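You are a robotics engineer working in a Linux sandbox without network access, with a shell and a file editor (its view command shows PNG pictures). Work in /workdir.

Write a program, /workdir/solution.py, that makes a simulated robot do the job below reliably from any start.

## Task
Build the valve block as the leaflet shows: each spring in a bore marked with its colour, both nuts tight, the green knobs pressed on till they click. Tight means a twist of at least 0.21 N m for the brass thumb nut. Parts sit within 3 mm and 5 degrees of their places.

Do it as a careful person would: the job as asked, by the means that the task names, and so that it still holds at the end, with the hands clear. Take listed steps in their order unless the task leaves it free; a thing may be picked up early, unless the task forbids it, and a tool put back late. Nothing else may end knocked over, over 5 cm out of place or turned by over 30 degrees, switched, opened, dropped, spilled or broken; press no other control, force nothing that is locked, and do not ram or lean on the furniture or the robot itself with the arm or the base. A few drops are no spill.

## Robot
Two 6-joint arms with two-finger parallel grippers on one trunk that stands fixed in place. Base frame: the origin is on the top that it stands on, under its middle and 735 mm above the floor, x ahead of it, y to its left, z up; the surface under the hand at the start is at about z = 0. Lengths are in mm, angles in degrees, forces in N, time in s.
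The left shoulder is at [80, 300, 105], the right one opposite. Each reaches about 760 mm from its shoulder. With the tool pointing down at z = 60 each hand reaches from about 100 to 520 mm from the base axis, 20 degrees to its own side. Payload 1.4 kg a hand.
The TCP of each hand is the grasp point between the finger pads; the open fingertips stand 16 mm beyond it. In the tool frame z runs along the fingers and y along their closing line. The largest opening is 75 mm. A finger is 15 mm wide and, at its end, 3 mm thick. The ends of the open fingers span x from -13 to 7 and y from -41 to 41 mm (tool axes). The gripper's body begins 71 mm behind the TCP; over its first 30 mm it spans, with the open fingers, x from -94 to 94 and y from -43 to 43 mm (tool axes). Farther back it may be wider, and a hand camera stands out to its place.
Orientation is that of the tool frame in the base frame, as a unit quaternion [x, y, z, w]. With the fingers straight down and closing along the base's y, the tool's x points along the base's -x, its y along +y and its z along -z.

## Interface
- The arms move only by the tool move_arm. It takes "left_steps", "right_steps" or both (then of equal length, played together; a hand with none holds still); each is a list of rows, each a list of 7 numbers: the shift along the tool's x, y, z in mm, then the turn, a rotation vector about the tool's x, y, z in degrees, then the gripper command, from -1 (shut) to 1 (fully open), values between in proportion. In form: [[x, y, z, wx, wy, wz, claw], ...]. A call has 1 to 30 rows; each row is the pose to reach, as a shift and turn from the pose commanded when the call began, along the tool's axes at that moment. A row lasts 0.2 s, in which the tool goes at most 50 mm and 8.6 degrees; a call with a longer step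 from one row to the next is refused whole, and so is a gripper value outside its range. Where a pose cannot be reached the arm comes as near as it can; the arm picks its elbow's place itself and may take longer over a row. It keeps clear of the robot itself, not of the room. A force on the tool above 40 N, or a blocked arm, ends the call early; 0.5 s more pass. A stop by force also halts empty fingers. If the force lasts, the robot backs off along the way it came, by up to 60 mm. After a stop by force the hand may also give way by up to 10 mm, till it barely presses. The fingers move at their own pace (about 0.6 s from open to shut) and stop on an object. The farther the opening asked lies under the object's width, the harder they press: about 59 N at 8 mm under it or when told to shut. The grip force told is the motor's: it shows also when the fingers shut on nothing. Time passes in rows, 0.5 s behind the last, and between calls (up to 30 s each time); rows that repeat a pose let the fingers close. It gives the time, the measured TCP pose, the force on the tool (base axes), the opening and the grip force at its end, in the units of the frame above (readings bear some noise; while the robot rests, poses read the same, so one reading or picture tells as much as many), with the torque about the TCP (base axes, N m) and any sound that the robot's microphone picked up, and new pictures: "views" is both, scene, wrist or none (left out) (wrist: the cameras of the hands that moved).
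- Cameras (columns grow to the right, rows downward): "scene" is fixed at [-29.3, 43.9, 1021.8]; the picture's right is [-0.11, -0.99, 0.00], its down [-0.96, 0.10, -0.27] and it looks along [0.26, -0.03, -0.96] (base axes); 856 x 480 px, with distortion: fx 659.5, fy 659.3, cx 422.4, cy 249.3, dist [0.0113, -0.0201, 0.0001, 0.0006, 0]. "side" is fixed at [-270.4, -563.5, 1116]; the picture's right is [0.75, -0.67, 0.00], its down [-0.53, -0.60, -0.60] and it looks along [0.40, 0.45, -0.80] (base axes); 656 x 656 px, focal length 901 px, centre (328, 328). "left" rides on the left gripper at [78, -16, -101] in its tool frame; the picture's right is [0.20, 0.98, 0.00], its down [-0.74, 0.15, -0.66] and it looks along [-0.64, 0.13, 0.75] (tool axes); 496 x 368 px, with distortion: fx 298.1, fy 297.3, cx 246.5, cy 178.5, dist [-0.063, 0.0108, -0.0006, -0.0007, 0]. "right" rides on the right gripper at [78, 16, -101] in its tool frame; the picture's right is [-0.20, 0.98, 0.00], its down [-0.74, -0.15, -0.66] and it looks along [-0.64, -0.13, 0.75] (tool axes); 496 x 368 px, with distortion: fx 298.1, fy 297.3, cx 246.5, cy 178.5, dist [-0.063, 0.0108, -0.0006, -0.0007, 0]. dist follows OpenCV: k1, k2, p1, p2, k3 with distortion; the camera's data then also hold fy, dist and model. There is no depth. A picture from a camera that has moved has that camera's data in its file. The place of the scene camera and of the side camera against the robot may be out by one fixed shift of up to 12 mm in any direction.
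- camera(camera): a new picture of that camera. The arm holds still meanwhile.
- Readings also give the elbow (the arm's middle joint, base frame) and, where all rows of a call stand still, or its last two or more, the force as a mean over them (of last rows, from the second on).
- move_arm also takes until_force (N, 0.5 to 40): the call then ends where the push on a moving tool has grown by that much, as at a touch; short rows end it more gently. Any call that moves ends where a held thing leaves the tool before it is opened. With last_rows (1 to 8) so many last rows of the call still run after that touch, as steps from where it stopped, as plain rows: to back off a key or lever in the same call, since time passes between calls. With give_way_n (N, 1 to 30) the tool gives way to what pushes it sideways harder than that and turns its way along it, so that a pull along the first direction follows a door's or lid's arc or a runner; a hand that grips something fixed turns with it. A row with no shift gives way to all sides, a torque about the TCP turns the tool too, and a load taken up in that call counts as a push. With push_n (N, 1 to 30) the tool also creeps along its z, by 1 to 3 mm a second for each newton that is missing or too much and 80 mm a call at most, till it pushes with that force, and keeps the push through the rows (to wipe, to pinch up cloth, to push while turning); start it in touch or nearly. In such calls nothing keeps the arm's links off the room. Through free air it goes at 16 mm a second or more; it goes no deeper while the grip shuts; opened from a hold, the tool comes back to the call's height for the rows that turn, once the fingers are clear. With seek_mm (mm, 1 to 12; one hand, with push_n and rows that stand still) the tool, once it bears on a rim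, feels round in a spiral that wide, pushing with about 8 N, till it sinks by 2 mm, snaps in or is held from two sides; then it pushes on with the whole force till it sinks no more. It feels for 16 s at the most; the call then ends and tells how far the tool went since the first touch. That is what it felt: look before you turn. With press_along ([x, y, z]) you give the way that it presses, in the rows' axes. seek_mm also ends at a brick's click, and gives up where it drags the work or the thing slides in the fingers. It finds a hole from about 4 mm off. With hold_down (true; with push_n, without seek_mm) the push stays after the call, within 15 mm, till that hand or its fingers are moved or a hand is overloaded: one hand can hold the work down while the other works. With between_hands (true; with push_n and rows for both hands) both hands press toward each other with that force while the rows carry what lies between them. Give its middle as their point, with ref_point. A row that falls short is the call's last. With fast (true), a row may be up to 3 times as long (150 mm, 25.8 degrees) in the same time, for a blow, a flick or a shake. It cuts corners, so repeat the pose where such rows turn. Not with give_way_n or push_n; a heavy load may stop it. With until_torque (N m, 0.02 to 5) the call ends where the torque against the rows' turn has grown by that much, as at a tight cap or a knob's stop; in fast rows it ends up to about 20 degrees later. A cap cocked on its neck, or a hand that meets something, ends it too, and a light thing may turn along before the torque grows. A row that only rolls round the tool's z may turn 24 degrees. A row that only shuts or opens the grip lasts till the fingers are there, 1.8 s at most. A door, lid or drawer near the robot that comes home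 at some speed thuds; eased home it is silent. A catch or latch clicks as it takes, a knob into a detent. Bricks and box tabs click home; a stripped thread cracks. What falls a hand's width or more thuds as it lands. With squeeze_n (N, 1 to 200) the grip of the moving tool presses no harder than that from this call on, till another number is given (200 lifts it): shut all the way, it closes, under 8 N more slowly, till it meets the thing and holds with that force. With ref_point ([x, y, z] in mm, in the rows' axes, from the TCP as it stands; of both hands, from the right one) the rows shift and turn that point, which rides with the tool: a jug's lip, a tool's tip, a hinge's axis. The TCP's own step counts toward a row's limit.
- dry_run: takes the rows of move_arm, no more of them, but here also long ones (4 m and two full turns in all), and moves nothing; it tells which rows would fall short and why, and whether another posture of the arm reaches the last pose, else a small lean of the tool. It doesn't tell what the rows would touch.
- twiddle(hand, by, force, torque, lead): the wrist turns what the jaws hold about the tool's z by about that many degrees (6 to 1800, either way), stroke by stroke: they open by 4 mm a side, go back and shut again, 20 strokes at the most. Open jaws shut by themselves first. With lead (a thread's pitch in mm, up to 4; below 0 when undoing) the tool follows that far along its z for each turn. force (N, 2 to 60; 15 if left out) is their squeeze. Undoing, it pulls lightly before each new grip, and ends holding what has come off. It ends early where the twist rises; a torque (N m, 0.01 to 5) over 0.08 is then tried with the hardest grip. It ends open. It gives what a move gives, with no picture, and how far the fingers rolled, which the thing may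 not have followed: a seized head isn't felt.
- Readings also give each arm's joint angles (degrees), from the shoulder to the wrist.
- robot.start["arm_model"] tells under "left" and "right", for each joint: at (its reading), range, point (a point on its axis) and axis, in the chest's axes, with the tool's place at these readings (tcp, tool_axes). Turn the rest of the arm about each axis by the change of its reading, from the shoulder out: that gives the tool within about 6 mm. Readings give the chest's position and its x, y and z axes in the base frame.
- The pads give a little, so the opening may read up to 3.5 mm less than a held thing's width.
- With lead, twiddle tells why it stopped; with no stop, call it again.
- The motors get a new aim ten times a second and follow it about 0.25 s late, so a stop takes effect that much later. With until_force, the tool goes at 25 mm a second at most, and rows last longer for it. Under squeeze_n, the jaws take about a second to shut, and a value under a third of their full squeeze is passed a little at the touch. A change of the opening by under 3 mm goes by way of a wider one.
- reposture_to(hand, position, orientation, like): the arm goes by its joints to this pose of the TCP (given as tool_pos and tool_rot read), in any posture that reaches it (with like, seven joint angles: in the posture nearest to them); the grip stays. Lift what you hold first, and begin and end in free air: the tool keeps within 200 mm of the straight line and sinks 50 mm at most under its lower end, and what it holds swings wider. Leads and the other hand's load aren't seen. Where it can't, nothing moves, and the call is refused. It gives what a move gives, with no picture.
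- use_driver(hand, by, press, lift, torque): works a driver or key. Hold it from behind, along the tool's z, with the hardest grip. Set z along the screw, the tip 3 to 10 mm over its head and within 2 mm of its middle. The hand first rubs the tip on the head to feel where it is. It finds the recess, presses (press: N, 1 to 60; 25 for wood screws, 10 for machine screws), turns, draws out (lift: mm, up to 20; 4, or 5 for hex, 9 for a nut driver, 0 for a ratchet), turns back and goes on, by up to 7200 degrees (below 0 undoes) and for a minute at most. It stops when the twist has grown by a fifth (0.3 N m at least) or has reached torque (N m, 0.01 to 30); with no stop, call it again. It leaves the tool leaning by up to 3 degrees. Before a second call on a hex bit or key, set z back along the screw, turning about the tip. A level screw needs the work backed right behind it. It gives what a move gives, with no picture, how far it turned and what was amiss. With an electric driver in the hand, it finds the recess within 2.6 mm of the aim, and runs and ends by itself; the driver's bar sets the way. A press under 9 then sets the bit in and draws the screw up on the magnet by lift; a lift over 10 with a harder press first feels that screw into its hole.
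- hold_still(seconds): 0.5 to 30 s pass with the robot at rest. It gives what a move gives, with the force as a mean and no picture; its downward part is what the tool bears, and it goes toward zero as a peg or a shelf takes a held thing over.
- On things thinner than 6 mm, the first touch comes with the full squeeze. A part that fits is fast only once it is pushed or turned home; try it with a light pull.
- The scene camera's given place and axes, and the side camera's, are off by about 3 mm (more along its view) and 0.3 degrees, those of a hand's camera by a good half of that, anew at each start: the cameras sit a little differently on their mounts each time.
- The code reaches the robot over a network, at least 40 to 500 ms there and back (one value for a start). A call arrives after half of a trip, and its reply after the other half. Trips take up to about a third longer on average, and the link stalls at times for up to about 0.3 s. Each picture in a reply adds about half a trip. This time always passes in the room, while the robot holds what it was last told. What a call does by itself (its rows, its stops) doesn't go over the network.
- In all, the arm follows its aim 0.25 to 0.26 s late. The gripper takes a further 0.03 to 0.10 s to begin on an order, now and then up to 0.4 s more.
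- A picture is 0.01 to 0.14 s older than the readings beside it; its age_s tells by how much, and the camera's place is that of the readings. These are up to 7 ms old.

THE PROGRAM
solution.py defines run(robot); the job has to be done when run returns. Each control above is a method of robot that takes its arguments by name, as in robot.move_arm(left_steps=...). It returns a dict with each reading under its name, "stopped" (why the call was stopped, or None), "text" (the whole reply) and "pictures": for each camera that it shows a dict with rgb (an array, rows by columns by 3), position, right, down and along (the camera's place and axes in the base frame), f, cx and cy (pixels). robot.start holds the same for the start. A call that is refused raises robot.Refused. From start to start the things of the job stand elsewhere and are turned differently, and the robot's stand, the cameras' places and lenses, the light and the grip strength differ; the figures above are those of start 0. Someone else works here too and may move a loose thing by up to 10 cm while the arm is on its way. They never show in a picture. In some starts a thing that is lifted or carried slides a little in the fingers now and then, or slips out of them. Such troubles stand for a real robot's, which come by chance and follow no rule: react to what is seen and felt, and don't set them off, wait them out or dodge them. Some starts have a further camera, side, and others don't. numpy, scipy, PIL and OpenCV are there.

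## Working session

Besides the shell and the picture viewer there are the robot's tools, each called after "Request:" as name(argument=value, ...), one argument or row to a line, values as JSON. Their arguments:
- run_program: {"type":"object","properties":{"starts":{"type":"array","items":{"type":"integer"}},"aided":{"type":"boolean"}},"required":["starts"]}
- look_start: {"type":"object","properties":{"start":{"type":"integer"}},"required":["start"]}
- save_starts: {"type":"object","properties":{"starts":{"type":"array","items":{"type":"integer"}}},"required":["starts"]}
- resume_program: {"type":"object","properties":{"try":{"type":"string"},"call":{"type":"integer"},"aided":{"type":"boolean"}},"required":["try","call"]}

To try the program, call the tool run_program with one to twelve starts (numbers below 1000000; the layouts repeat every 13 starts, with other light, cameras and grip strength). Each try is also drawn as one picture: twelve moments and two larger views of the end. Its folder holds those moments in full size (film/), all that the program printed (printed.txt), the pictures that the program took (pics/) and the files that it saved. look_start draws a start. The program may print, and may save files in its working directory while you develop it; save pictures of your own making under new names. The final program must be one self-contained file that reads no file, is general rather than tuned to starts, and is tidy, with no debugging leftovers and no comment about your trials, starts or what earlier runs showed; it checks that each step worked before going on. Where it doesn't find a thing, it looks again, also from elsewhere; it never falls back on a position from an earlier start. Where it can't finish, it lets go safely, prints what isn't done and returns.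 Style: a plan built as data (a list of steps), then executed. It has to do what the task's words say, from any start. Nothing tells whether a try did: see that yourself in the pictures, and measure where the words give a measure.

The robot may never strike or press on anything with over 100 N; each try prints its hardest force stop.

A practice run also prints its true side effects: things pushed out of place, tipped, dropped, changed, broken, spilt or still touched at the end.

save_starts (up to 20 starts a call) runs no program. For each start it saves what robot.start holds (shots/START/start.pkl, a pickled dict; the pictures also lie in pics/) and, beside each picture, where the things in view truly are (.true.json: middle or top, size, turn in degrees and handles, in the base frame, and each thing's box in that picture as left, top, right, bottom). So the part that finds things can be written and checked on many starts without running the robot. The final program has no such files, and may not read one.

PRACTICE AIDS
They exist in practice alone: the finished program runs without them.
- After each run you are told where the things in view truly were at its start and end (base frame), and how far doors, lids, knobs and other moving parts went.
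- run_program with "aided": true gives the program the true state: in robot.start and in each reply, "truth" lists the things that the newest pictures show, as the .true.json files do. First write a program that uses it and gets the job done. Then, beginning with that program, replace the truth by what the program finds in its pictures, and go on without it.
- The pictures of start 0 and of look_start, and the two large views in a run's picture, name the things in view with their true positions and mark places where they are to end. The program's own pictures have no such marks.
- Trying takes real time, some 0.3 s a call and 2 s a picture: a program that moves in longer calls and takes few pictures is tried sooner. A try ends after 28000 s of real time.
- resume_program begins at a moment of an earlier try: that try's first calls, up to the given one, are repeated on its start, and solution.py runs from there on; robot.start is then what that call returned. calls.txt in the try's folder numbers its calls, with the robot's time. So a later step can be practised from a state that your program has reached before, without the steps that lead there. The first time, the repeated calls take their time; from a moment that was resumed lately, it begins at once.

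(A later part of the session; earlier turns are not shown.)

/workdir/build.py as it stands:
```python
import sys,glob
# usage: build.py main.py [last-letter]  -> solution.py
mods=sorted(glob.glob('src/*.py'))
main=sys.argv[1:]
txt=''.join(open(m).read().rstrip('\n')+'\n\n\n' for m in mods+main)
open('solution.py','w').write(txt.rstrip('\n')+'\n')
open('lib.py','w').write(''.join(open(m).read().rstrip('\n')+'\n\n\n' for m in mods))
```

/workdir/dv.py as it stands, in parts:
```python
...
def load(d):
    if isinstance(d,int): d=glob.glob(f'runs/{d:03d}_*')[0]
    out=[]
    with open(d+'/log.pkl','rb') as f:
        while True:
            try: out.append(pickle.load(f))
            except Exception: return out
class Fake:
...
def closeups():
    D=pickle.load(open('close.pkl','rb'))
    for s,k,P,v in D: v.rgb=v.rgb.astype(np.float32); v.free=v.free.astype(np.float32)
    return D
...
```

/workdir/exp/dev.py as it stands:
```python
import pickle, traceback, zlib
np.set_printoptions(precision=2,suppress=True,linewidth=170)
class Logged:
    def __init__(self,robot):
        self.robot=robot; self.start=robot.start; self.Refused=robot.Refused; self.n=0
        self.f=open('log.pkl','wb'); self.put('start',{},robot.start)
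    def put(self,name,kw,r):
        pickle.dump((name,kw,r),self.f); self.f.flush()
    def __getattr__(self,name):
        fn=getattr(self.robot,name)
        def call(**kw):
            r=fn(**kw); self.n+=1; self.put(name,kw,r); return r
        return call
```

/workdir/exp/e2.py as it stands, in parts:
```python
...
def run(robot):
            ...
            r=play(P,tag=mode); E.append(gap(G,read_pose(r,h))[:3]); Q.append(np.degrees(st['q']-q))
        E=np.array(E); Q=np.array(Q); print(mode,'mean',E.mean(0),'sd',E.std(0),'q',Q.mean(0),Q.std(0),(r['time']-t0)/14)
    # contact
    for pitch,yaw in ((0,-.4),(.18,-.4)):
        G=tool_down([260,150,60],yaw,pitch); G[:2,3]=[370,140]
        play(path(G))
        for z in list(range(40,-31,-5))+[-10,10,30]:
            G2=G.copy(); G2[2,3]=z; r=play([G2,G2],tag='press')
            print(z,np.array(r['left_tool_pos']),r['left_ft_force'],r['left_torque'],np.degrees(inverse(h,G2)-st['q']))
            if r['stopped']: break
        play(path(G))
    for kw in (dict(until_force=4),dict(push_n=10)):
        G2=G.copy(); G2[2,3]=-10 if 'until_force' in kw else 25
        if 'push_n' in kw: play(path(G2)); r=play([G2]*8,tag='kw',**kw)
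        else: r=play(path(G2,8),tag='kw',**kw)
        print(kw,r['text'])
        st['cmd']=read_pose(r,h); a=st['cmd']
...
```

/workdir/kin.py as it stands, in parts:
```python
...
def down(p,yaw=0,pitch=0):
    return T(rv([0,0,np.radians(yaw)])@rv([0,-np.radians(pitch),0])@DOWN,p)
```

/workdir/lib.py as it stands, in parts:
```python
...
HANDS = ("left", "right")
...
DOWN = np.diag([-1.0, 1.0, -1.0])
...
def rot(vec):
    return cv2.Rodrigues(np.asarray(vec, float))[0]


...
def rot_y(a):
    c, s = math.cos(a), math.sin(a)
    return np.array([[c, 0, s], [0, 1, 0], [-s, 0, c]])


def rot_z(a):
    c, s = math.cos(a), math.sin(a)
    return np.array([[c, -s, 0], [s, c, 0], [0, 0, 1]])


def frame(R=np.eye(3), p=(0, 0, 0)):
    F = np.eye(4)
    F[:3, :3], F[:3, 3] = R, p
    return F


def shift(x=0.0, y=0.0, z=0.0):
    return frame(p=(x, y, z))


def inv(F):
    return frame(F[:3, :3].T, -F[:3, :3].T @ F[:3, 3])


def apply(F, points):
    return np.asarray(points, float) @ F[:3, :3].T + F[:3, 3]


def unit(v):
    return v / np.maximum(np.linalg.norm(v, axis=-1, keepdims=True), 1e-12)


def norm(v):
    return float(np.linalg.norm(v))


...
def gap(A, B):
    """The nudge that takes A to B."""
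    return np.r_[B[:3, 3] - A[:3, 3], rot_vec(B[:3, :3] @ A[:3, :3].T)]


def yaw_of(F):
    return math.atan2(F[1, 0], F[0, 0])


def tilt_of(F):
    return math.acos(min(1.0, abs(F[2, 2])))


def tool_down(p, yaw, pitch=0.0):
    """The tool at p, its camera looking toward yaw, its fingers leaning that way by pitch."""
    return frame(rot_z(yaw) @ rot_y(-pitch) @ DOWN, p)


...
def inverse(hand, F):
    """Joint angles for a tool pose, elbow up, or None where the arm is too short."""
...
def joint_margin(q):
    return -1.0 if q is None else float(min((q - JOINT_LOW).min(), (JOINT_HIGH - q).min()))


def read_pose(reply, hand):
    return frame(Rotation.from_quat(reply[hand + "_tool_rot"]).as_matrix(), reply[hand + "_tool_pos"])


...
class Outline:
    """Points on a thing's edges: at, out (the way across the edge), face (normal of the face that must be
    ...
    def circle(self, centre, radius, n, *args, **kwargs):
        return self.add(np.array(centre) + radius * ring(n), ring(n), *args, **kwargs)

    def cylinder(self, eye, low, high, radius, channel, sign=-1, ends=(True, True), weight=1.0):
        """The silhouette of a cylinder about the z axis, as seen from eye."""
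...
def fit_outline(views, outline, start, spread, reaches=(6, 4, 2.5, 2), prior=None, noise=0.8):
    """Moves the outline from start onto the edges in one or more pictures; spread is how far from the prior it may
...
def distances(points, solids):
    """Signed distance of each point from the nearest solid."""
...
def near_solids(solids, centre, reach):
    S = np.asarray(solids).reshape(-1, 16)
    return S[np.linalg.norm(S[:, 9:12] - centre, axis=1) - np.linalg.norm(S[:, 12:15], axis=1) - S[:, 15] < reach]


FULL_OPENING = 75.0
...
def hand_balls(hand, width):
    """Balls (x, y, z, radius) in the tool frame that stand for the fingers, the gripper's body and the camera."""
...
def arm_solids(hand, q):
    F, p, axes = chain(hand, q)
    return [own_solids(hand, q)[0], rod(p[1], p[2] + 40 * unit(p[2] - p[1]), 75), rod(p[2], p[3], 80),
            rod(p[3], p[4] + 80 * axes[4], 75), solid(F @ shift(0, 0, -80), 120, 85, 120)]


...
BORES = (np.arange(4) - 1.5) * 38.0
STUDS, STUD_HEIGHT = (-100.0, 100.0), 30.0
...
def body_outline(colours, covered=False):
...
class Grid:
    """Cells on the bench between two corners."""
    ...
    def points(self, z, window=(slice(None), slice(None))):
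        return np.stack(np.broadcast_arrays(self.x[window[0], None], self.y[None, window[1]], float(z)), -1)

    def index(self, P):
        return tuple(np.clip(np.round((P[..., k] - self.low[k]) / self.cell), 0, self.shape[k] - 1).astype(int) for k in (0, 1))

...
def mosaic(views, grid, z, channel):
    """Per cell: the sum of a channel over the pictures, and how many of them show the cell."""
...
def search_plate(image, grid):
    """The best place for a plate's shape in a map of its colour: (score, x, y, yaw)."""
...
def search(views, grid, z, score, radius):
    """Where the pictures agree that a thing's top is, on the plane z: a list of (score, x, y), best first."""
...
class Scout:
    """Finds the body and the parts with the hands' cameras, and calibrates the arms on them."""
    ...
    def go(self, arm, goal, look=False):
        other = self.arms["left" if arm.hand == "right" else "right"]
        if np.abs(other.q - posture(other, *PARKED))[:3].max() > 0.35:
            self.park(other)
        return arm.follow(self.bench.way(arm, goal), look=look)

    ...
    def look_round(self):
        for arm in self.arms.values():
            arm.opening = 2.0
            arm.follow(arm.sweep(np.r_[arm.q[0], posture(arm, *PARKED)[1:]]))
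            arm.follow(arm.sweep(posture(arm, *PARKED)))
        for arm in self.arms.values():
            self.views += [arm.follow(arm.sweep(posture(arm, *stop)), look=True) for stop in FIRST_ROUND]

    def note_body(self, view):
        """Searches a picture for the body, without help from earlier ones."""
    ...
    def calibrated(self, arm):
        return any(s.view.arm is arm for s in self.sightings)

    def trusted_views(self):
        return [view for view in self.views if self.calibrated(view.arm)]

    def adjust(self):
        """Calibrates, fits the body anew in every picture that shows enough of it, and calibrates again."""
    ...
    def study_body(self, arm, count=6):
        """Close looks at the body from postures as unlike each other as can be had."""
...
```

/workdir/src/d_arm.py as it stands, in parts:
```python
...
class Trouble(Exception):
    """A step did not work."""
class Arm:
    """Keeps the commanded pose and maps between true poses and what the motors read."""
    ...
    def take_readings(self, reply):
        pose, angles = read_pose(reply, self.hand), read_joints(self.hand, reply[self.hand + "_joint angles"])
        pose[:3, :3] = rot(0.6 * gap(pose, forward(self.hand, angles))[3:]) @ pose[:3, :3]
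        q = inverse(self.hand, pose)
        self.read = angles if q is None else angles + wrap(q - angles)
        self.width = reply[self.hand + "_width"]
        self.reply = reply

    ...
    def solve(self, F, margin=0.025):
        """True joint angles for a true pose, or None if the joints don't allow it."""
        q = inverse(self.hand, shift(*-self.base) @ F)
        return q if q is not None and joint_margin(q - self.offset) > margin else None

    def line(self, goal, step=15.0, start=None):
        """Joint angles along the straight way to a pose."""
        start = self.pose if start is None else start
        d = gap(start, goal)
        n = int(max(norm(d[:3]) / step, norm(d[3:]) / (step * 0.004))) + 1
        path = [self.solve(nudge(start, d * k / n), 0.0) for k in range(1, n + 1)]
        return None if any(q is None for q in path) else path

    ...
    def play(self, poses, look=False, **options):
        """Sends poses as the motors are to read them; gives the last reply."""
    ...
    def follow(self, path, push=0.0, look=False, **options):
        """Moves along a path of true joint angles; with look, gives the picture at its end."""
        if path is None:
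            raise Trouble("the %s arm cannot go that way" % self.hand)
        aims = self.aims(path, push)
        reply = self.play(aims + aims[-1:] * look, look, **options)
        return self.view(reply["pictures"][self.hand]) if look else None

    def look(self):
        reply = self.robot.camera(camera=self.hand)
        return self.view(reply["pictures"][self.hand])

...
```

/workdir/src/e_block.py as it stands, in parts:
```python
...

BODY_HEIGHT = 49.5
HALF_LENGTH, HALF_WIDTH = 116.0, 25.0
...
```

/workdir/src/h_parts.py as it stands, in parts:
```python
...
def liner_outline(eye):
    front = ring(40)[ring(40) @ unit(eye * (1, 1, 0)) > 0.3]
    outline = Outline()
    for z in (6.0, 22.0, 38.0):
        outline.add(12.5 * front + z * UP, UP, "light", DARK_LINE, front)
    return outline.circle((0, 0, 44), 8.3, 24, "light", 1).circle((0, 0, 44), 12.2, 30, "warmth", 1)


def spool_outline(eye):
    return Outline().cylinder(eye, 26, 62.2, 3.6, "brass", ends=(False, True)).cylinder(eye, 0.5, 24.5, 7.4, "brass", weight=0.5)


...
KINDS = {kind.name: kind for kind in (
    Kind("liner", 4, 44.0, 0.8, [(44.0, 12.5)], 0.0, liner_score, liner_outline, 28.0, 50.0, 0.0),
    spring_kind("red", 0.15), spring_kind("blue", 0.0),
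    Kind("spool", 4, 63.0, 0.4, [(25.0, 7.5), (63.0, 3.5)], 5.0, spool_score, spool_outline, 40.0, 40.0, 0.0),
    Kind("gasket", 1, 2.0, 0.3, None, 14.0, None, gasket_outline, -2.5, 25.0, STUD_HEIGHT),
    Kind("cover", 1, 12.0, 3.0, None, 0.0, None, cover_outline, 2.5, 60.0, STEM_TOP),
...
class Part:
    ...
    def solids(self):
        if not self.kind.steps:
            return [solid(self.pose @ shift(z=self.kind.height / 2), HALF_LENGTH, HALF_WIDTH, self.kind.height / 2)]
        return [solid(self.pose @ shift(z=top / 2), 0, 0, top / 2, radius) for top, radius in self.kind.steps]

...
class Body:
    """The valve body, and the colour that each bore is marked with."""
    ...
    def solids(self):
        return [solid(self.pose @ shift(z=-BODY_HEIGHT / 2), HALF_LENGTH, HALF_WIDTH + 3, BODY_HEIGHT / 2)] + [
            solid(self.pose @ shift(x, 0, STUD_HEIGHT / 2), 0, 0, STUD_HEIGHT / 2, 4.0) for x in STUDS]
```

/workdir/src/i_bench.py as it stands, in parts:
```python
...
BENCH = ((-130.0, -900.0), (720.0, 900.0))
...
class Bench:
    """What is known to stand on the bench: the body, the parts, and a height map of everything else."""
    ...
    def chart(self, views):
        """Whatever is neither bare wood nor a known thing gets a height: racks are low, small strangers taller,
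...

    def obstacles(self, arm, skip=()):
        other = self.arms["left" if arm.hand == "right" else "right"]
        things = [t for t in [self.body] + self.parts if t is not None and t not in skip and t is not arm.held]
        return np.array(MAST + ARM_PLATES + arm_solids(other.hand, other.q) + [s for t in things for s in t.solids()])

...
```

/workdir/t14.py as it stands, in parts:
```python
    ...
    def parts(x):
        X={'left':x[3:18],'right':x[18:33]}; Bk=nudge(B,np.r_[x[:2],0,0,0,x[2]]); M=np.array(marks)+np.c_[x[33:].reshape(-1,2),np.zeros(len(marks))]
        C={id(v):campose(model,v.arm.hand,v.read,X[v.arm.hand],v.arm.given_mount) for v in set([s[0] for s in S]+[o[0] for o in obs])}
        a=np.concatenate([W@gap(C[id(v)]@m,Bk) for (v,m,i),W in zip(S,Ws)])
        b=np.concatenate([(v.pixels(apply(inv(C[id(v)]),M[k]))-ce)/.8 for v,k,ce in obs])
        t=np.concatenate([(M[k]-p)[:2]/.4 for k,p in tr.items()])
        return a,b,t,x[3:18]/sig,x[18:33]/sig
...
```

```bash
cd /workdir && python3 - <<'E'
import re
p='src/h_parts.py'; s=open(p).read()
s=s.replace('outline.circle((0, 0, 44), 8.3, 24, "light", 1).circle((0, 0, 44), 12.2, 30, "warmth", 1)','outline.circle((0, 0, 42.2), 7.95, 24, "light", 1).circle((0, 0, 42.2), 12.25, 30, "warmth", 1)')
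s=s.replace('''def spool_outline(eye):
    return Outline().cylinder(eye, 26, 62.2, 3.6, "brass", ends=(False, True)).cylinder(eye, 0.5, 24.5, 7.4, "brass", weight=0.5)
''','''def spool_outline(eye):
    return Outline().cylinder(eye, 30, 62.2, 3.6, "brass", ends=(False, True))
''')
open(p,'w').write(s)
E
cat > src/k_handle.py <<'E'
# ---------------------------------------------------------------- picking and placing

PINCH = np.array([-0.5, 0.0, 12.0])
TIP_CORNERS = np.array([(6.0, 0.0, 16.0), (-7.0, 0.0, 16.0)])
PITCHES = np.radians([0, 8, -8, 16, 25, -16, 35, 45])
YAWS = np.radians(np.arange(-180, 180, 10))


def grip_of(kind, pitch, along=0.0):
    """An upright part's pose in the tool frame, where the camera looks along the part's x."""
    R = rot_y(-pitch) @ DOWN
    height = kind.tips + ((PINCH - TIP_CORNERS) @ R[2]).max()
    return inv(frame(R, (along, 0, height) - R @ PINCH))


def turns_of(kind, pose):
    """The poses that look the same."""
    return [pose @ frame(rot_z(a)) for a in (YAWS if kind.steps else (0.0, math.pi))]


def gape(kind):
    return min(kind.width + 18.0, FULL_OPENING)


class Handler:
    """Picks parts up and sets them down."""

    def __init__(self, scout):
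        self.scout, self.bench, self.arms = scout, scout.bench, scout.arms

    def stance(self, arm, kind, pose, grip, rises, obstacles, width):
        """How good it is for the hand to hold a part at pose, coming straight down: 0 where it can't be done."""
        tool = pose @ inv(grip)
        postures = [arm.solve(shift(z=rise) @ tool, 0.04) for rise in rises]
        if any(q is None for q in postures):
            return 0.0
        balls = hand_balls(arm.hand, width)
        room = min(self.bench.room(arm, q, balls, obstacles) for q in postures)
        if room < 1.5:
            return 0.0
        ease = min(joint_margin(q - arm.offset) for q in postures)
        return min(room / 9, 1.0) * min(0.5 + ease / 0.3, 1.0) * (1 - 0.04 * abs(postures[0][5]) - 0.06 * abs(postures[0][4]))

    def rise_over(self, kind):
        return kind.height - kind.tips + 14.0

    def best_pick(self, arm, part, grip):
        obstacles, rise = self.bench.obstacles(arm, [part], alone=True), self.rise_over(part.kind)
        obstacles = near_solids(obstacles, part.middle, 500)
        return max(((self.stance(arm, part.kind, pose, grip, (0, rise / 2, max(rise, 25)), obstacles, gape(part.kind)), pose)
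                    for pose in turns_of(part.kind, part.pose)), key=lambda s: s[0])

    def best_place(self, arm, part, grip, place, rises):
        obstacles = near_solids(self.bench.obstacles(arm, [part], alone=True), place[:3, 3], 500)
        found = []
        for pose in turns_of(part.kind, place):
            across = abs(pose[:3, 0] @ self.bench.body.pose[:3, 1]) if part.kind.steps else 1.0
            found.append((self.stance(arm, part.kind, pose, grip, rises, obstacles, part.kind.width + 8) * (0.5 + 0.5 * across), pose))
        return max(found, key=lambda s: s[0])

    def plan_move(self, part, place, rises):
        """The best arm and grip for taking a part to a place: (merit, arm, grip, pose to pick at, pose to place at)."""
        best = (0.0,)
        for pitch in PITCHES:
            grip, liking = grip_of(part.kind, pitch), 1 - 0.6 * abs(pitch)
            for arm in filter(self.scout.calibrated, self.arms.values()):
                if liking > best[0]:
                    start, pick = self.best_pick(arm, part, grip)
                    if start * liking > best[0]:
                        end, put = self.best_place(arm, part, grip, place, rises)
                        best = max(best, (start * end * liking, arm, grip, pick, put), key=lambda s: s[0])
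        return best

    # ------------------------------------------------------------ seeing

    def sight(self, part, view, reach=25.0):
        """The fit of a part that stands within reach of where it was, or None."""
        kind, at = part.kind, part.pose[:2, 3]
        if kind.steps:
            hits = search([view], Grid(at - reach - 25, at + reach + 25, 1.0), part.pose[2, 3] + kind.height, kind.score, kind.radius)
            hits = sorted((h for h in hits if norm(h[1:] - at) < reach and h[0] > 0.3), key=lambda h: norm(h[1:] - at))
            starts = [frame(part.pose[:3, :3], (x, y, part.pose[2, 3])) for _, x, y in hits[:1]] + [part.pose]
            spread = (5, 5, 0.6, 0.005, 0.005, 0.001)
        else:
            starts = [part.pose @ shift(x, y) for x in (0, -6, 6) for y in (0, -6, 6)]
            spread = (10, 10, 3, 0.04, 0.04, 0.1)
        fit = max((fit_outline(view, kind.outline, start, spread, (7, 4, 2.5, 2)) for start in starts), key=lambda f: f.count)
        print("  sight", kind.name, round(fit.share, 2), fit.count, gap(part.pose, fit.pose)[:3], np.degrees(gap(part.pose, fit.pose)[3:]))  #dev
        return fit if fit.share > 0.5 and fit.count >= 20 else None

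    def check_grip(self, arm, view):
        """Corrects where the held part lies in the fingers."""
        kind, tool = arm.held.kind, arm.pose
        spread = np.array((1.0, 0.3, 0.8, 0.004, 0.01, 0.002))
        R = np.kron(np.eye(2), tool[:3, :3])
        fit = fit_outline(view, kind.outline, tool @ arm.grip, R * spread ** 2 @ R.T, (6, 4, 2.5, 2))
        d = gap(arm.grip, inv(tool) @ fit.pose)
        print("  grip", round(fit.share, 2), fit.count, d[:3], np.degrees(d[3:]), "w", arm.width)  #dev
        if fit.share > 0.5:
            arm.grip = inv(tool) @ fit.pose

    def body_in(self, view):
        """The body's pose as this picture has it."""
        body = self.bench.body
        covered = any(not part.kind.steps and part.seat is not None for part in self.bench.parts)
        fit = fit_outline(view, body_outline(body.colours, covered), body.pose, (1.5, 1.5, 1.0, 0.005, 0.005, 0.006))
        d = gap(body.pose, fit.pose)
        print("  body", round(fit.share, 2), fit.count, d[:3], np.degrees(d[3:]))  #dev
        return fit.pose if fit.count > 30 else body.pose

    # ------------------------------------------------------------ doing

    def pick(self, arm, part, grip, pose):
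        kind = part.kind
        rise = shift(z=self.rise_over(kind))
        part.pose, arm.opening = pose, gape(kind)
        view = self.scout.go(arm, arm.solve(rise @ pose @ inv(grip)), look=True)
        fit = self.sight(part, view)
        if fit is None:
            raise Trouble("the %s is not where it was" % kind.name)
        part.pose = fit.pose
        tool = part.pose @ inv(grip)
        arm.follow(arm.line(rise @ tool) + arm.line(tool, 7.0, rise @ tool))
        print("  down miss", gap(arm.pose, tool)[:3], np.degrees(gap(arm.pose, tool)[3:]))  #dev
        arm.grasp(kind.squeeze)
        print("  width", arm.width, arm.reply[arm.hand + "_grasp_force"], gap(arm.pose, tool)[:3])  #dev
        if abs(arm.width - kind.width + 1) > 3.5:
            raise Trouble("the fingers missed the %s" % kind.name)
        actual = inv(arm.pose) @ part.pose
        arm.held, arm.grip = part, shift(actual[0, 3] - grip[0, 3], 0, actual[2, 3] - grip[2, 3]) @ grip
        arm.follow(arm.line(shift(z=25) @ arm.pose, 8.0))

    def put_in(self, arm, pose, seat, depth):
        """Brings the held part over its seat (in the body's frame) and lowers its foot to depth over the body's top."""
        part = arm.held
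        kind, body = part.kind, self.bench.body
        turn = frame(rot_z(yaw_of(inv(body.pose) @ pose)))

        def tool_at(z, seen):
            return seen @ shift(seat, 0, z) @ turn @ inv(arm.grip)

        view = self.scout.go(arm, arm.solve(tool_at(kind.mouth + 14, body.pose)), look=True)
        self.check_grip(arm, view)
        seen = self.body_in(view)
        view = arm.follow(arm.line(tool_at(kind.mouth + 3, seen), 5.0), look=True)
        self.check_grip(arm, view)
        seen = self.body_in(view)
        print("  over miss", gap(arm.pose, tool_at(kind.mouth + 3, seen))[:3])  #dev
        arm.follow(arm.line(tool_at(kind.mouth + 2, seen), 3.0) + arm.line(tool_at(depth, seen), 3.0, tool_at(kind.mouth + 2, seen)))
        miss = gap(arm.pose, tool_at(depth, seen))
        print("  in miss", miss[:3], np.degrees(miss[3:]), arm.reply[arm.hand + "_ft_force"])  #dev
        return lambda z: tool_at(z, seen)

    def let_go(self, arm, wider=8.0):
        part = arm.held
        part.pose = arm.pose @ arm.grip
        arm.held = arm.grip = None
        arm.open(arm.width + wider)
E
python3 - <<'E'
p='/workdir/src/d_arm.py'; s=open(p).read()
s=s.replace('''    def look(self):''','''    def grasp(self, squeeze):
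        self.opening = 0.0
        self.play([self.command], squeeze_n=float(squeeze))

    def open(self, width):
        self.opening = min(width, FULL_OPENING)
        self.play([self.command])

    def look(self):''')
open(p,'w').write(s)
p='/workdir/src/i_bench.py'; s=open(p).read()
s=s.replace('''    def obstacles(self, arm, skip=()):
        other = self.arms["left" if arm.hand == "right" else "right"]
''','''    def obstacles(self, arm, skip=(), alone=False):
        """Everything solid; with alone, of the other arm only its foot."""
        other = self.arms["left" if arm.hand == "right" else "right"]
''').replace('arm_solids(other.hand, other.q) + [s for t','arm_solids(other.hand, other.q)[:1 if alone else None]\n                        + [s for t')
open(p,'w').write(s)
E
cat >> exp/dev.py <<'E'
def rough_parts(sc):
    b=sc.bench; V=sc.trusted_views(); G=Grid(*BENCH,2.); b.parts=[]
    for k in KINDS.values():
        if k.steps:
            for s,x,y in search(V,G,k.rest+k.height,k.score,k.radius)[:k.count]:
                if s>.4: b.parts.append(Part(k,shift(x,y,k.rest)))
    G=Grid(*BENCH,4.)
    for name,ch in (('gasket','orange'),('cover','steel')):
        t,n=mosaic(V,G,16,ch); im=t/(n+1e-3)
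        im[distances(G.points(25).reshape(-1,3),b.body.solids()).reshape(G.shape)<5]=0
        s,x,y,yaw=search_plate(im,G); b.parts.append(Part(KINDS[name],frame(rot_z(yaw),(x,y,KINDS[name].rest))))
    b.chart(V)
def survey(robot):
    arms={h:Arm(robot,h) for h in HANDS}; b=Bench(arms); sc=Scout(b)
    sc.look_round()
    for v in sc.views: sc.note_body(v)
    sc.adjust(); rough_parts(sc)
    for a in list(arms.values())[::-1]:
        sc.study_body(a); sc.adjust()
    rough_parts(sc)
    return sc
def save_state(sc,robot,tag):
    b=sc.bench
    arms={h:{k:v for k,v in a.__dict__.items() if k not in('robot','reply','held')} for h,a in sc.arms.items()}
    for h,a in sc.arms.items(): arms[h]['held']=b.parts.index(a.held) if a.held else None; arms[h]['cal']=sc.calibrated(a)
    st=dict(n=robot.n,arms=arms,body=(b.body.pose,b.body.colours),parts=[(p.kind.name,p.pose,p.seat) for p in b.parts],bare=b.bare,height=b.height)
    pickle.dump(st,open('state_%s.pkl'%tag,'wb')); print('[state',tag,'call',robot.n,']')
def load_state(robot,path):
    st=pickle.load(open(path,'rb')); arms={}
    for h,d in st['arms'].items():
        a=Arm.__new__(Arm); a.__dict__.update(d); a.robot=robot; arms[h]=a
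        if robot is not None: a.take_readings(robot.start)
    b=Bench(arms); sc=Scout(b); b.body=Body(*st['body']); b.bare=st['bare']; b.height=st['height']
    levels=(np.arange(66)+.5)*5; b.field=(ndimage.distance_transform_edt(levels>b.height[...,None])-.5).astype(np.float32)*5
    for n,P,seat in st['parts']: b.parts.append(Part(KINDS[n],P)); b.parts[-1].seat=seat
    for a in arms.values(): a.held=None if a.held is None else b.parts[a.held]
    sc.calibrated=lambda a:a.cal
    if robot is not None: robot.n=st['n']
    return sc
E
cat > exp/e5.py <<'E'
def do_round(h,name,k,foot,depth):
    b=h.bench; x=BORES[k] if name!='nut' else STUDS[k]; K=KINDS[name]
    place=b.body.pose@shift(x,0,depth); rises=(0,(K.mouth+14-depth)/2,K.mouth+14-depth)
    plans=[(h.plan_move(p,place,rises),p) for p in b.parts if p.kind.name==name and p.seat is None]
    plan,p=max(plans,key=lambda s:s[0][0]); print(name,k,[round(s[0][0],2) for s in plans])
    if plan[0]==0: return None,None,None
    _,arm,grip,pick,put=plan; print('  ',arm.hand,p.pose[:3,3],'pitch',np.degrees(tilt_of(grip)),'yaw',np.degrees([yaw_of(pick),yaw_of(put)]))
    h.pick(arm,p,grip,pick); tool=h.put_in(arm,put,x,depth); return arm,p,tool
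def run(robot):
    robot=Logged(robot); sc=survey(robot); b=sc.bench; save_state(sc,robot,'survey'); h=Handler(sc)
    names=[('liner',-44,-22)]*4+[(c+' spring',-44,-6) for c in b.body.colours]+[('spool',-26,-24)]*4
    for i,(name,foot,depth) in enumerate(names):
      try:
        k=i%4; arm,p,tool=do_round(h,name,k,foot,depth)
        if arm is None: continue
        h.let_go(arm); p.seat=k; p.pose=b.body.pose@shift(BORES[k],0,foot)
        arm.follow(arm.line(tool(24 if name!='spool' else 8),10),look=True)
      except Trouble as e:
        print('TROUBLE',e); break
      if k==3: save_state(sc,robot,name.split()[-1])
E
python3 build.py exp/dev.py exp/e5.py
```

```text
(no output)
```

Request:
run_program(
  starts=[2,11],
)

```text
start 2: the program crashed; ended at 227 s after 63 calls; force stops 0; side effects: none; picture: runs/010_start2/film.png
truly, at the start (base frame, mm): valve liner middle [194.0, 35.0, 22.0], turned 84.0 degrees; valve spring middle [248.0, -204.0, 29.0], turned -91.0 degrees; valve spool middle [301.0, -165.0, 37.0], turned -91.0 degrees; valve liner middle [209.0, 164.0, 22.0], turned 97.0 degrees; valve spring middle [249.0, -164.0, 29.0], turned -91.0 degrees; valve spool middle [300.0, -205.0, 37.0], turned -91.0 degrees; valve liner middle [322.0, 37.0, 22.0], turned -25.0 degrees; valve spring middle [248.0, -244.0, 29.0], turned -91.0 degrees; valve spool middle [300.0, -245.0, 37.0], turned -91.0 degrees; valve liner middle [420.0, 58.0, 22.0], turned 78.0 degrees; valve spring middle [247.0, -284.0, 29.0], turned -91.0 degrees; valve spool middle [299.0, -285.0, 37.0], turned -91.0 degrees; fibre gasket middle [315.0, 262.0, 15.0], turned -85.0 degrees; valve cover middle [418.0, -101.0, 6.0], turned -77.0 degrees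; spool knob middle [329.0, -44.0, 8.0], turned -169.0 degrees; spool knob middle [496.0, -324.0, 8.0], turned 12.0 degrees
truly, at the end (base frame, mm): valve liner middle [260.0, -57.0, 30.0], turned -6.0 degrees; valve spring middle [248.0, -204.0, 29.0], turned -91.0 degrees; valve spool middle [301.0, -165.0, 37.0], turned -91.0 degrees; valve liner middle [209.0, 164.0, 22.0], turned 97.0 degrees; valve spring middle [249.0, -164.0, 29.0], turned -91.0 degrees; valve spool middle [300.0, -205.0, 37.0], turned -91.0 degrees; valve liner middle [322.0, 37.0, 22.0], turned -25.0 degrees; valve spring middle [248.0, -244.0, 29.0], turned -91.0 degrees; valve spool middle [300.0, -245.0, 37.0], turned -91.0 degrees; valve liner middle [420.0, 58.0, 22.0], turned 78.0 degrees; valve spring middle [247.0, -284.0, 29.0], turned -91.0 degrees; valve spool middle [299.0, -285.0, 37.0], turned -91.0 degrees; fibre gasket middle [315.0, 262.0, 15.0], turned -85.0 degrees; valve cover middle [418.0, -101.0, 6.0], turned -77.0 degrees; spool knob middle [329.0, -44.0, 8.0], turned -169.0 degrees; spool knob middle [496.0, -324.0, 8.0], turned 12.0 degrees
[state survey call 52 ]
liner 0 [np.float64(0.62), np.float64(0.64), 0.0, np.float64(0.53)]
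   right [196.  34.   0.] pitch 0.0 yaw [90.   -0.13]
  sight liner 0.63 62 [-1.22  0.45  0.01] [-0.06 -0.05  0.  ]
  down miss [1.22 0.23 0.48] [ 0.15  0.01 -0.04]
  width 24.1 45.8 [1.32 0.12 2.79]
  grip 0.6 41 [-0.47  0.04 -0.59] [ 0.03 -0.21  0.  ] w 24.1
  body 0.95 253 [ 0.26 -0.73 -0.1 ] [ 0.02  0.11 -0.14]
  grip 0.68 46 [ 0.09  0.02 -0.36] [ 0.01 -0.2   0.  ] w 24.1
  body 0.94 245 [ 0.07 -0.59  0.13] [-0.01  0.11 -0.08]
  over miss [0.9  0.25 1.81]
  in miss [ 0.38 -0.21  0.61] [ 0.13  0.13 -0.28] [-0.1, -0.2, 0.0]
Traceback (most recent call last):
  File "solution.py", line 1476, in run
    arm.follow(arm.line(tool(24 if name!='spool' else 8),10),look=True)
                        ~~~~^^^^^^^^^^^^^^^^^^^^^^^^^^^^
  File "solution.py", line 1397, in <lambda>
    return lambda z: tool_at(z, seen)
                     ~~~~~~~^^^^^^^^^
  File "solution.py", line 1385, in tool_at
    return seen @ shift(seat, 0, z) @ turn @ inv(arm.grip)
                                             ~~~^^^^^^^^^^
  File "solution.py", line 50, in inv
    return frame(F[:3, :3].T, -F[:3, :3].T @ F[:3, 3])
                 ~^^^^^^^^
TypeError: 'NoneType' object is not subscriptable

start 11: the program ran to its end; ended at 169 s after 49 calls; force stops 0; side effects: none; picture: runs/010_start11/film.png
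truly, at the start (base frame, mm): valve liner middle [113.0, 455.0, 22.0], turned 57.0 degrees; valve spring middle [234.0, -125.0, 29.0], turned -90.0 degrees; valve spool middle [286.0, -85.0, 37.0], turned -90.0 degrees; valve liner middle [337.0, 150.0, 22.0], turned 81.0 degrees; valve spring middle [234.0, -85.0, 29.0], turned -90.0 degrees; valve spool middle [286.0, -125.0, 37.0], turned -90.0 degrees; valve liner middle [399.0, 141.0, 22.0], turned 137.0 degrees; valve spring middle [234.0, -165.0, 29.0], turned -90.0 degrees; valve spool middle [286.0, -165.0, 37.0], turned -90.0 degrees; valve liner middle [345.0, 84.0, 22.0], turned 134.0 degrees; valve spring middle [234.0, -205.0, 29.0], turned -90.0 degrees; valve spool middle [286.0, -205.0, 37.0], turned -90.0 degrees; fibre gasket middle [351.0, 327.0, 15.0], turned -94.0 degrees; valve cover middle [265.0, 351.0, 6.0], turned 88.0 degrees; spool knob middle [365.0, -240.0, 8.0], turned 21.0 degrees; spool knob middle [400.0, -104.0, 8.0], turned 51.0 degrees
truly, at the end (base frame, mm): valve liner middle [113.0, 455.0, 22.0], turned 57.0 degrees; valve spring middle [234.0, -125.0, 29.0], turned -90.0 degrees; valve spool middle [286.0, -85.0, 37.0], turned -90.0 degrees; valve liner middle [309.0, 96.0, 22.0], turned 84.0 degrees; valve spring middle [234.0, -85.0, 29.0], turned -90.0 degrees; valve spool middle [286.0, -125.0, 37.0], turned -90.0 degrees; valve liner middle [399.0, 141.0, 22.0], turned 137.0 degrees; valve spring middle [234.0, -165.0, 29.0], turned -90.0 degrees; valve spool middle [286.0, -165.0, 37.0], turned -90.0 degrees; valve liner middle [345.0, 84.0, 22.0], turned 134.0 degrees; valve spring middle [234.0, -205.0, 29.0], turned -90.0 degrees; valve spool middle [286.0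, -205.0, 37.0], turned -90.0 degrees; fibre gasket middle [351.0, 327.0, 15.0], turned -94.0 degrees; valve cover middle [265.0, 351.0, 6.0], turned 88.0 degrees; spool knob middle [365.0, -240.0, 8.0], turned 21.0 degrees; spool knob middle [400.0, -104.0, 8.0], turned 51.0 degrees
[state survey call 46 ]
liner 0 [np.float64(0.64), np.float64(0.64), np.float64(0.64), 0.0]
   left [336. 148.   0.] pitch 0.0 yaw [-30.     0.02]
  sight liner 0.06 6 [ 2.24 -1.06  0.02] [-0.    0.01 -0.  ]
TROUBLE the liner is not where it was
```

```bash
cd /workdir && cat >> dv.py <<'E'
def track(d,first=0,last=999):
    """per call: commanded minus read joints (deg)"""
    L=load(d); cmd={h:read_pose(L[0][2],h) for h in HANDS}; arms={h:Arm(Fake(L[0][2]),h) for h in HANDS}; prev={h:arms[h].read for h in HANDS}
    for n,(name,kw,r) in enumerate(L):
        if name=='reposture_to': cmd[kw['hand']]=frame(Rotation.from_quat(kw['orientation']).as_matrix(),kw['position'])
        if name!='move_arm': continue
        for h in HANDS:
            if h+'_steps' in kw:
                s=np.array(kw[h+'_steps'][-1]); cmd[h]=cmd[h]@frame(rot(np.radians(s[3:6])),s[:3]); arms[h].take_readings(r)
                q=inverse(h,cmd[h])
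                if first<=n<=last: print(n,h[0],len(kw[h+'_steps']),'t%.1f'%r['time'],'moved',np.degrees(arms[h].read-prev[h]),'lag',np.degrees(q-arms[h].read),'w',r[h+'_width'],r['stopped'] or '')
                prev[h]=arms[h].read
E
python3 -c "
from dv import *
track('runs/010_start2',50)"; tail -5 runs/010_start2/calls.txt | cut -c1-300
```

```text
50 l 5 t172.5 moved [  9.68  -6.15   4.44  -3.72 -11.09 -23.08] lag [ 0.21 -0.65  0.75 -0.74 -0.31 -0.29] w 2.3 
51 l 5 t174.5 moved [ 12.4   -1.55   0.92  -0.09 -13.57 -23.63] lag [ 0.33 -0.61  0.87 -0.9  -0.38 -0.63] w 2.3 
52 l 5 t176.6 moved [ 11.51   5.17  -3.32   3.31 -12.02 -24.03] lag [ 0.45  0.35 -0.7   0.41 -0.71 -0.72] w 2.3 
53 l 25 t197.6 moved [112.96   9.14 -10.49   8.96  13.38  29.97] lag [ 0.33  0.53 -0.52  0.23  0.37  0.44] w 2.3 
54 l 6 t199.7 moved [25.32  1.8  -2.11  1.93  3.14  6.9 ] lag [ 0.39  0.73 -0.76  0.28  0.23  0.27] w 2.3 
55 r 29 t206.6 moved [130.32  16.69 -20.49  -6.59  -0.34  14.49] lag [ 0.25  0.77 -1.14  0.03 -0.26  0.41] w 42.8 
56 r 13 t210.1 moved [40.12 18.1   1.6  -2.   -0.28  4.57] lag [ 0.03  0.86 -0.19  0.14 -0.05  0.28] w 42.8 
57 r 6 t212.3 moved [ 0.19  1.11  4.77 -5.8   0.18 -0.5 ] lag [ 0.06  0.7   0.46 -0.39  0.42 -0.27] w 42.8 
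58 r 1 t213.8 moved [ 0.    0.22  0.21 -0.33  0.02 -0.06] lag [ 0.06  0.49  0.25 -0.06  0.4  -0.2 ] w 24.1 
59 r 4 t215.4 moved [ 0.11 -0.69 -4.26  5.28  0.02 -0.05] lag [ 0.13 -1.09 -0.85  0.58  0.27 -0.36] w 24.1 
60 r 25 t221.3 moved [-26.06 -14.17  10.95   3.09   0.3  -64.38] lag [-0.09  0.68  0.11  0.26  0.29 -0.29] w 24.1 
61 r 4 t223.2 moved [ 0.05  0.58  2.26 -2.75 -0.03  0.04] lag [-0.36  0.31  0.3  -0.21  0.59  0.43] w 24.1 
62 r 9 t226.0 moved [ 0.02  0.75  4.46 -5.43  0.03  0.36] lag [-0.41  0.53  0.37 -0.12  0.7   0.3 ] w 24.1 
63 r 1 t227.2 moved [-0.01  0.2  -0.01  0.15 -0.03 -0.03] lag [-0.4   0.33  0.38 -0.27  0.73  0.33] w 32.0 
59 215.4 s move_arm
60 221.3 s move_arm
61 223.2 s move_arm
62 226.0 s move_arm
63 227.2 s move_arm
```

View /workdir/runs/010_start2/film.png

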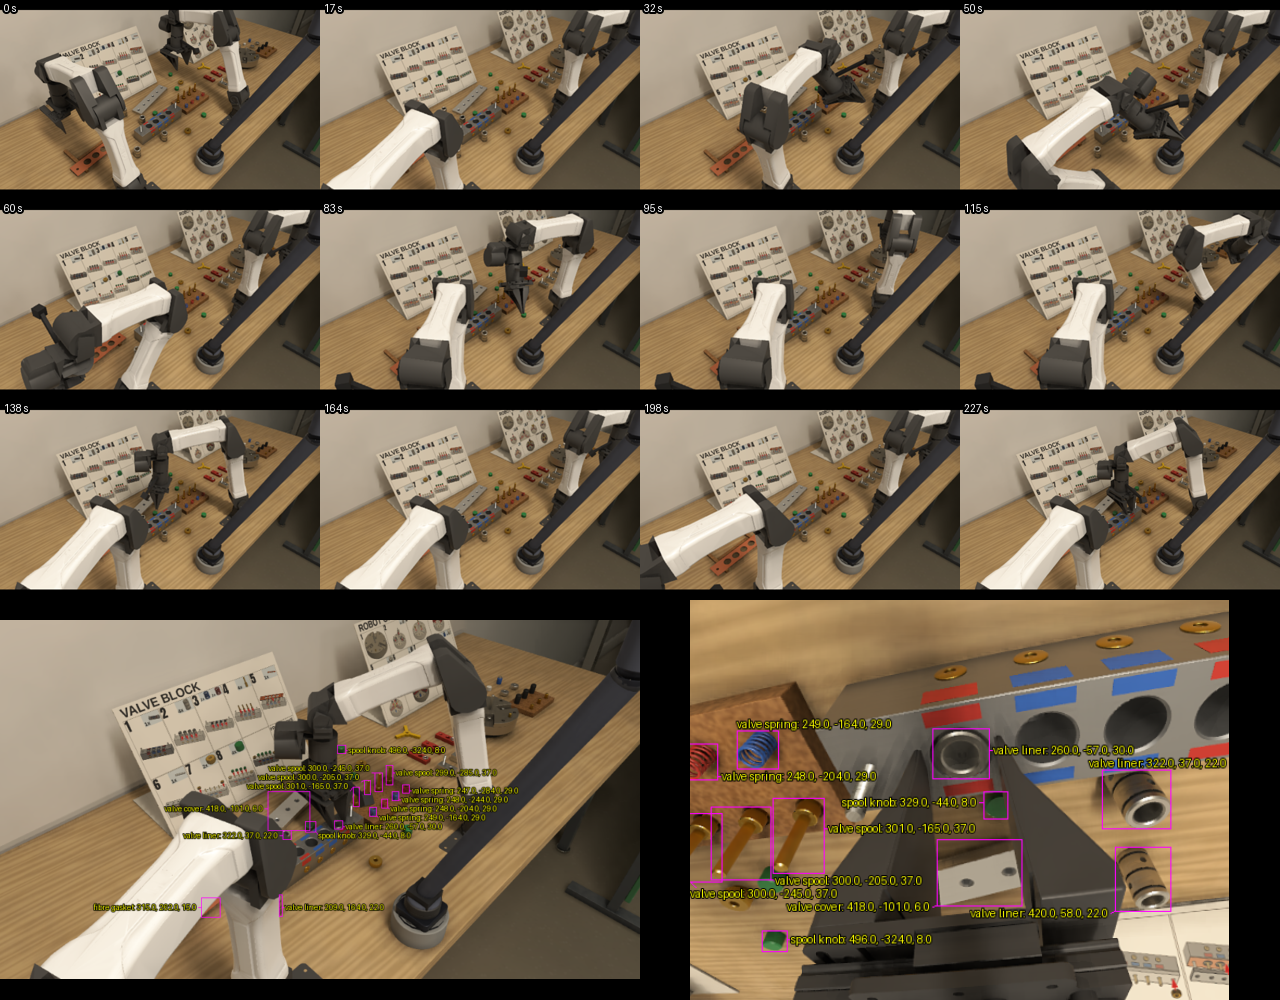

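```bash
cd /workdir && python3 build.py && cat > t29.py <<'E'
from dv import *
import collections
D=closeups(); groups=collections.defaultdict(list)
for s,k,P,v in D: groups[(s,k,tuple(P[:2,3].round()))].append((P,v))
Z=collections.defaultdict(list)
for (s,k,_),g in groups.items():
    K=KINDS[k]; P=g[0][0]
    if len(g)<2: continue
    V=[v for _,v in g]
    if K.steps:
        G=Grid(P[:2,3]-40,P[:2,3]+40,1.)
        hits=[h for h in search(V[:1],G,K.rest+K.height,K.score,K.radius) if norm(np.array(h[1:])-P[:2,3])<15]
        if not hits: continue
        F=shift(*hits[0][1:],K.rest)
    else:
        if s in(0,4): continue
        F=P.copy(); F[2,3]=K.rest
    f=fit_outline(V,K.outline,F,(10,10,10,.005,.005,.1),(8,6,4,2.5,2))
    sd=np.sqrt(np.linalg.inv(f.info[:3,:3]+1e-6*np.eye(3))[2,2])
    ang=np.degrees(np.arccos(unit(V[0].pose[:3,3]-F[:3,3])@unit(V[1].pose[:3,3]-F[:3,3])))
    if f.share>.5: Z[k].append((round(f.pose[2,3]-K.rest,1),int(ang)))
for k in Z: print(k,[(float(a),b) for a,b in Z[k]])
E
python3 t29.py
```

```text
liner [(-2.6, 33), (0.4, 18), (-1.3, 24), (-1.2, 58), (-0.5, 35), (2.0, 0), (0.1, 41), (-1.9, 37), (-0.3, 37), (0.8, 33), (0.2, 42), (0.8, 53), (0.5, 51), (0.3, 6), (4.8, 42), (0.6, 42), (-1.9, 35), (-0.8, 34)]
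nut [(2.2, 19), (2.0, 46), (3.9, 47), (2.6, 30), (3.9, 35)]
red spring [(-0.8, 36), (-1.2, 30), (-2.7, 40), (4.1, 31), (-0.4, 44)]
blue spring [(-0.6, 36), (-0.2, 41), (-2.9, 32), (2.2, 37), (9.0, 24), (-0.0, 29)]
knob [(1.3, 19), (2.0, 41), (-1.0, 29), (2.0, 41), (-1.2, 37), (3.4, 35), (-2.5, 36)]
spool [(-1.8, 33), (-2.8, 29), (2.0, 42), (-1.8, 26), (-3.0, 41)]
gasket [(-0.5, 38), (0.2, 39), (-1.4, 26)]
cover [(2.3, 31), (0.4, 27)]
```

```bash
cd /workdir && sed -i 's/^BODY_HEIGHT = 49.5/BODY_HEIGHT = 52.0/' src/e_block.py && python3 - <<'E'
p='/workdir/src/k_handle.py'; s=open(p).read()
s=s.replace('''        return lambda z: tool_at(z, seen)
''','''        base = tool_at(0.0, seen)
        return lambda z: shift(z=z) @ base
''')
open(p,'w').write(s)
p='/workdir/exp/e5.py'; s=open(p).read()
s=s.replace('''    names=[''','''    for arm in sc.arms.values(): touch(h,arm)
    names=[''')
s=s.replace('''def run(robot):''','''def touch(h,arm):
    b=h.bench; arm.opening=0.5; obs=b.obstacles(arm,alone=True)
    for name,pts in (('block',[apply(b.body.pose,(x,0,0)) for x in (0,)]),('table',[apply(b.body.pose,(x,y,-52)) for y in (70,-70,110,-110) for x in (0,50,-50,100,-100)])):
        done=False
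        for P in pts:
            for yaw in (0,.5,-.5,1,-1):
                F=tool_down(P+(0,0,16),yaw); q=arm.solve(shift(z=20)@F); q0=arm.solve(shift(z=6)@F)
                if q is None or q0 is None or b.room(arm,q0,hand_balls(arm.hand,1),obs)<(4 if name=='block' else 15): continue
                h.scout.go(arm,q); arm.follow(arm.line(shift(z=-8)@F,3.)); d=gap(F,arm.pose); print('touch',arm.hand,name,P,d[:3],arm.reply[arm.hand+'_ft_force'])
                arm.follow(arm.line(shift(z=25)@F)); done=True; break
            if done: break
def run(robot):''')
s=s.replace("print('TROUBLE',e); break","print('TROUBLE',e)\n        for a in sc.arms.values():\n            if a.held: return\n        p0=[p for p in b.parts if p.seat is None and p.kind.name==name]")
s=s.replace("[round(s[0][0],2) for s in plans]","np.array([s[0][0] for s in plans])")
open(p,'w').write(s)
E
python3 build.py exp/dev.py exp/e5.py
```

```text
(no output)
```

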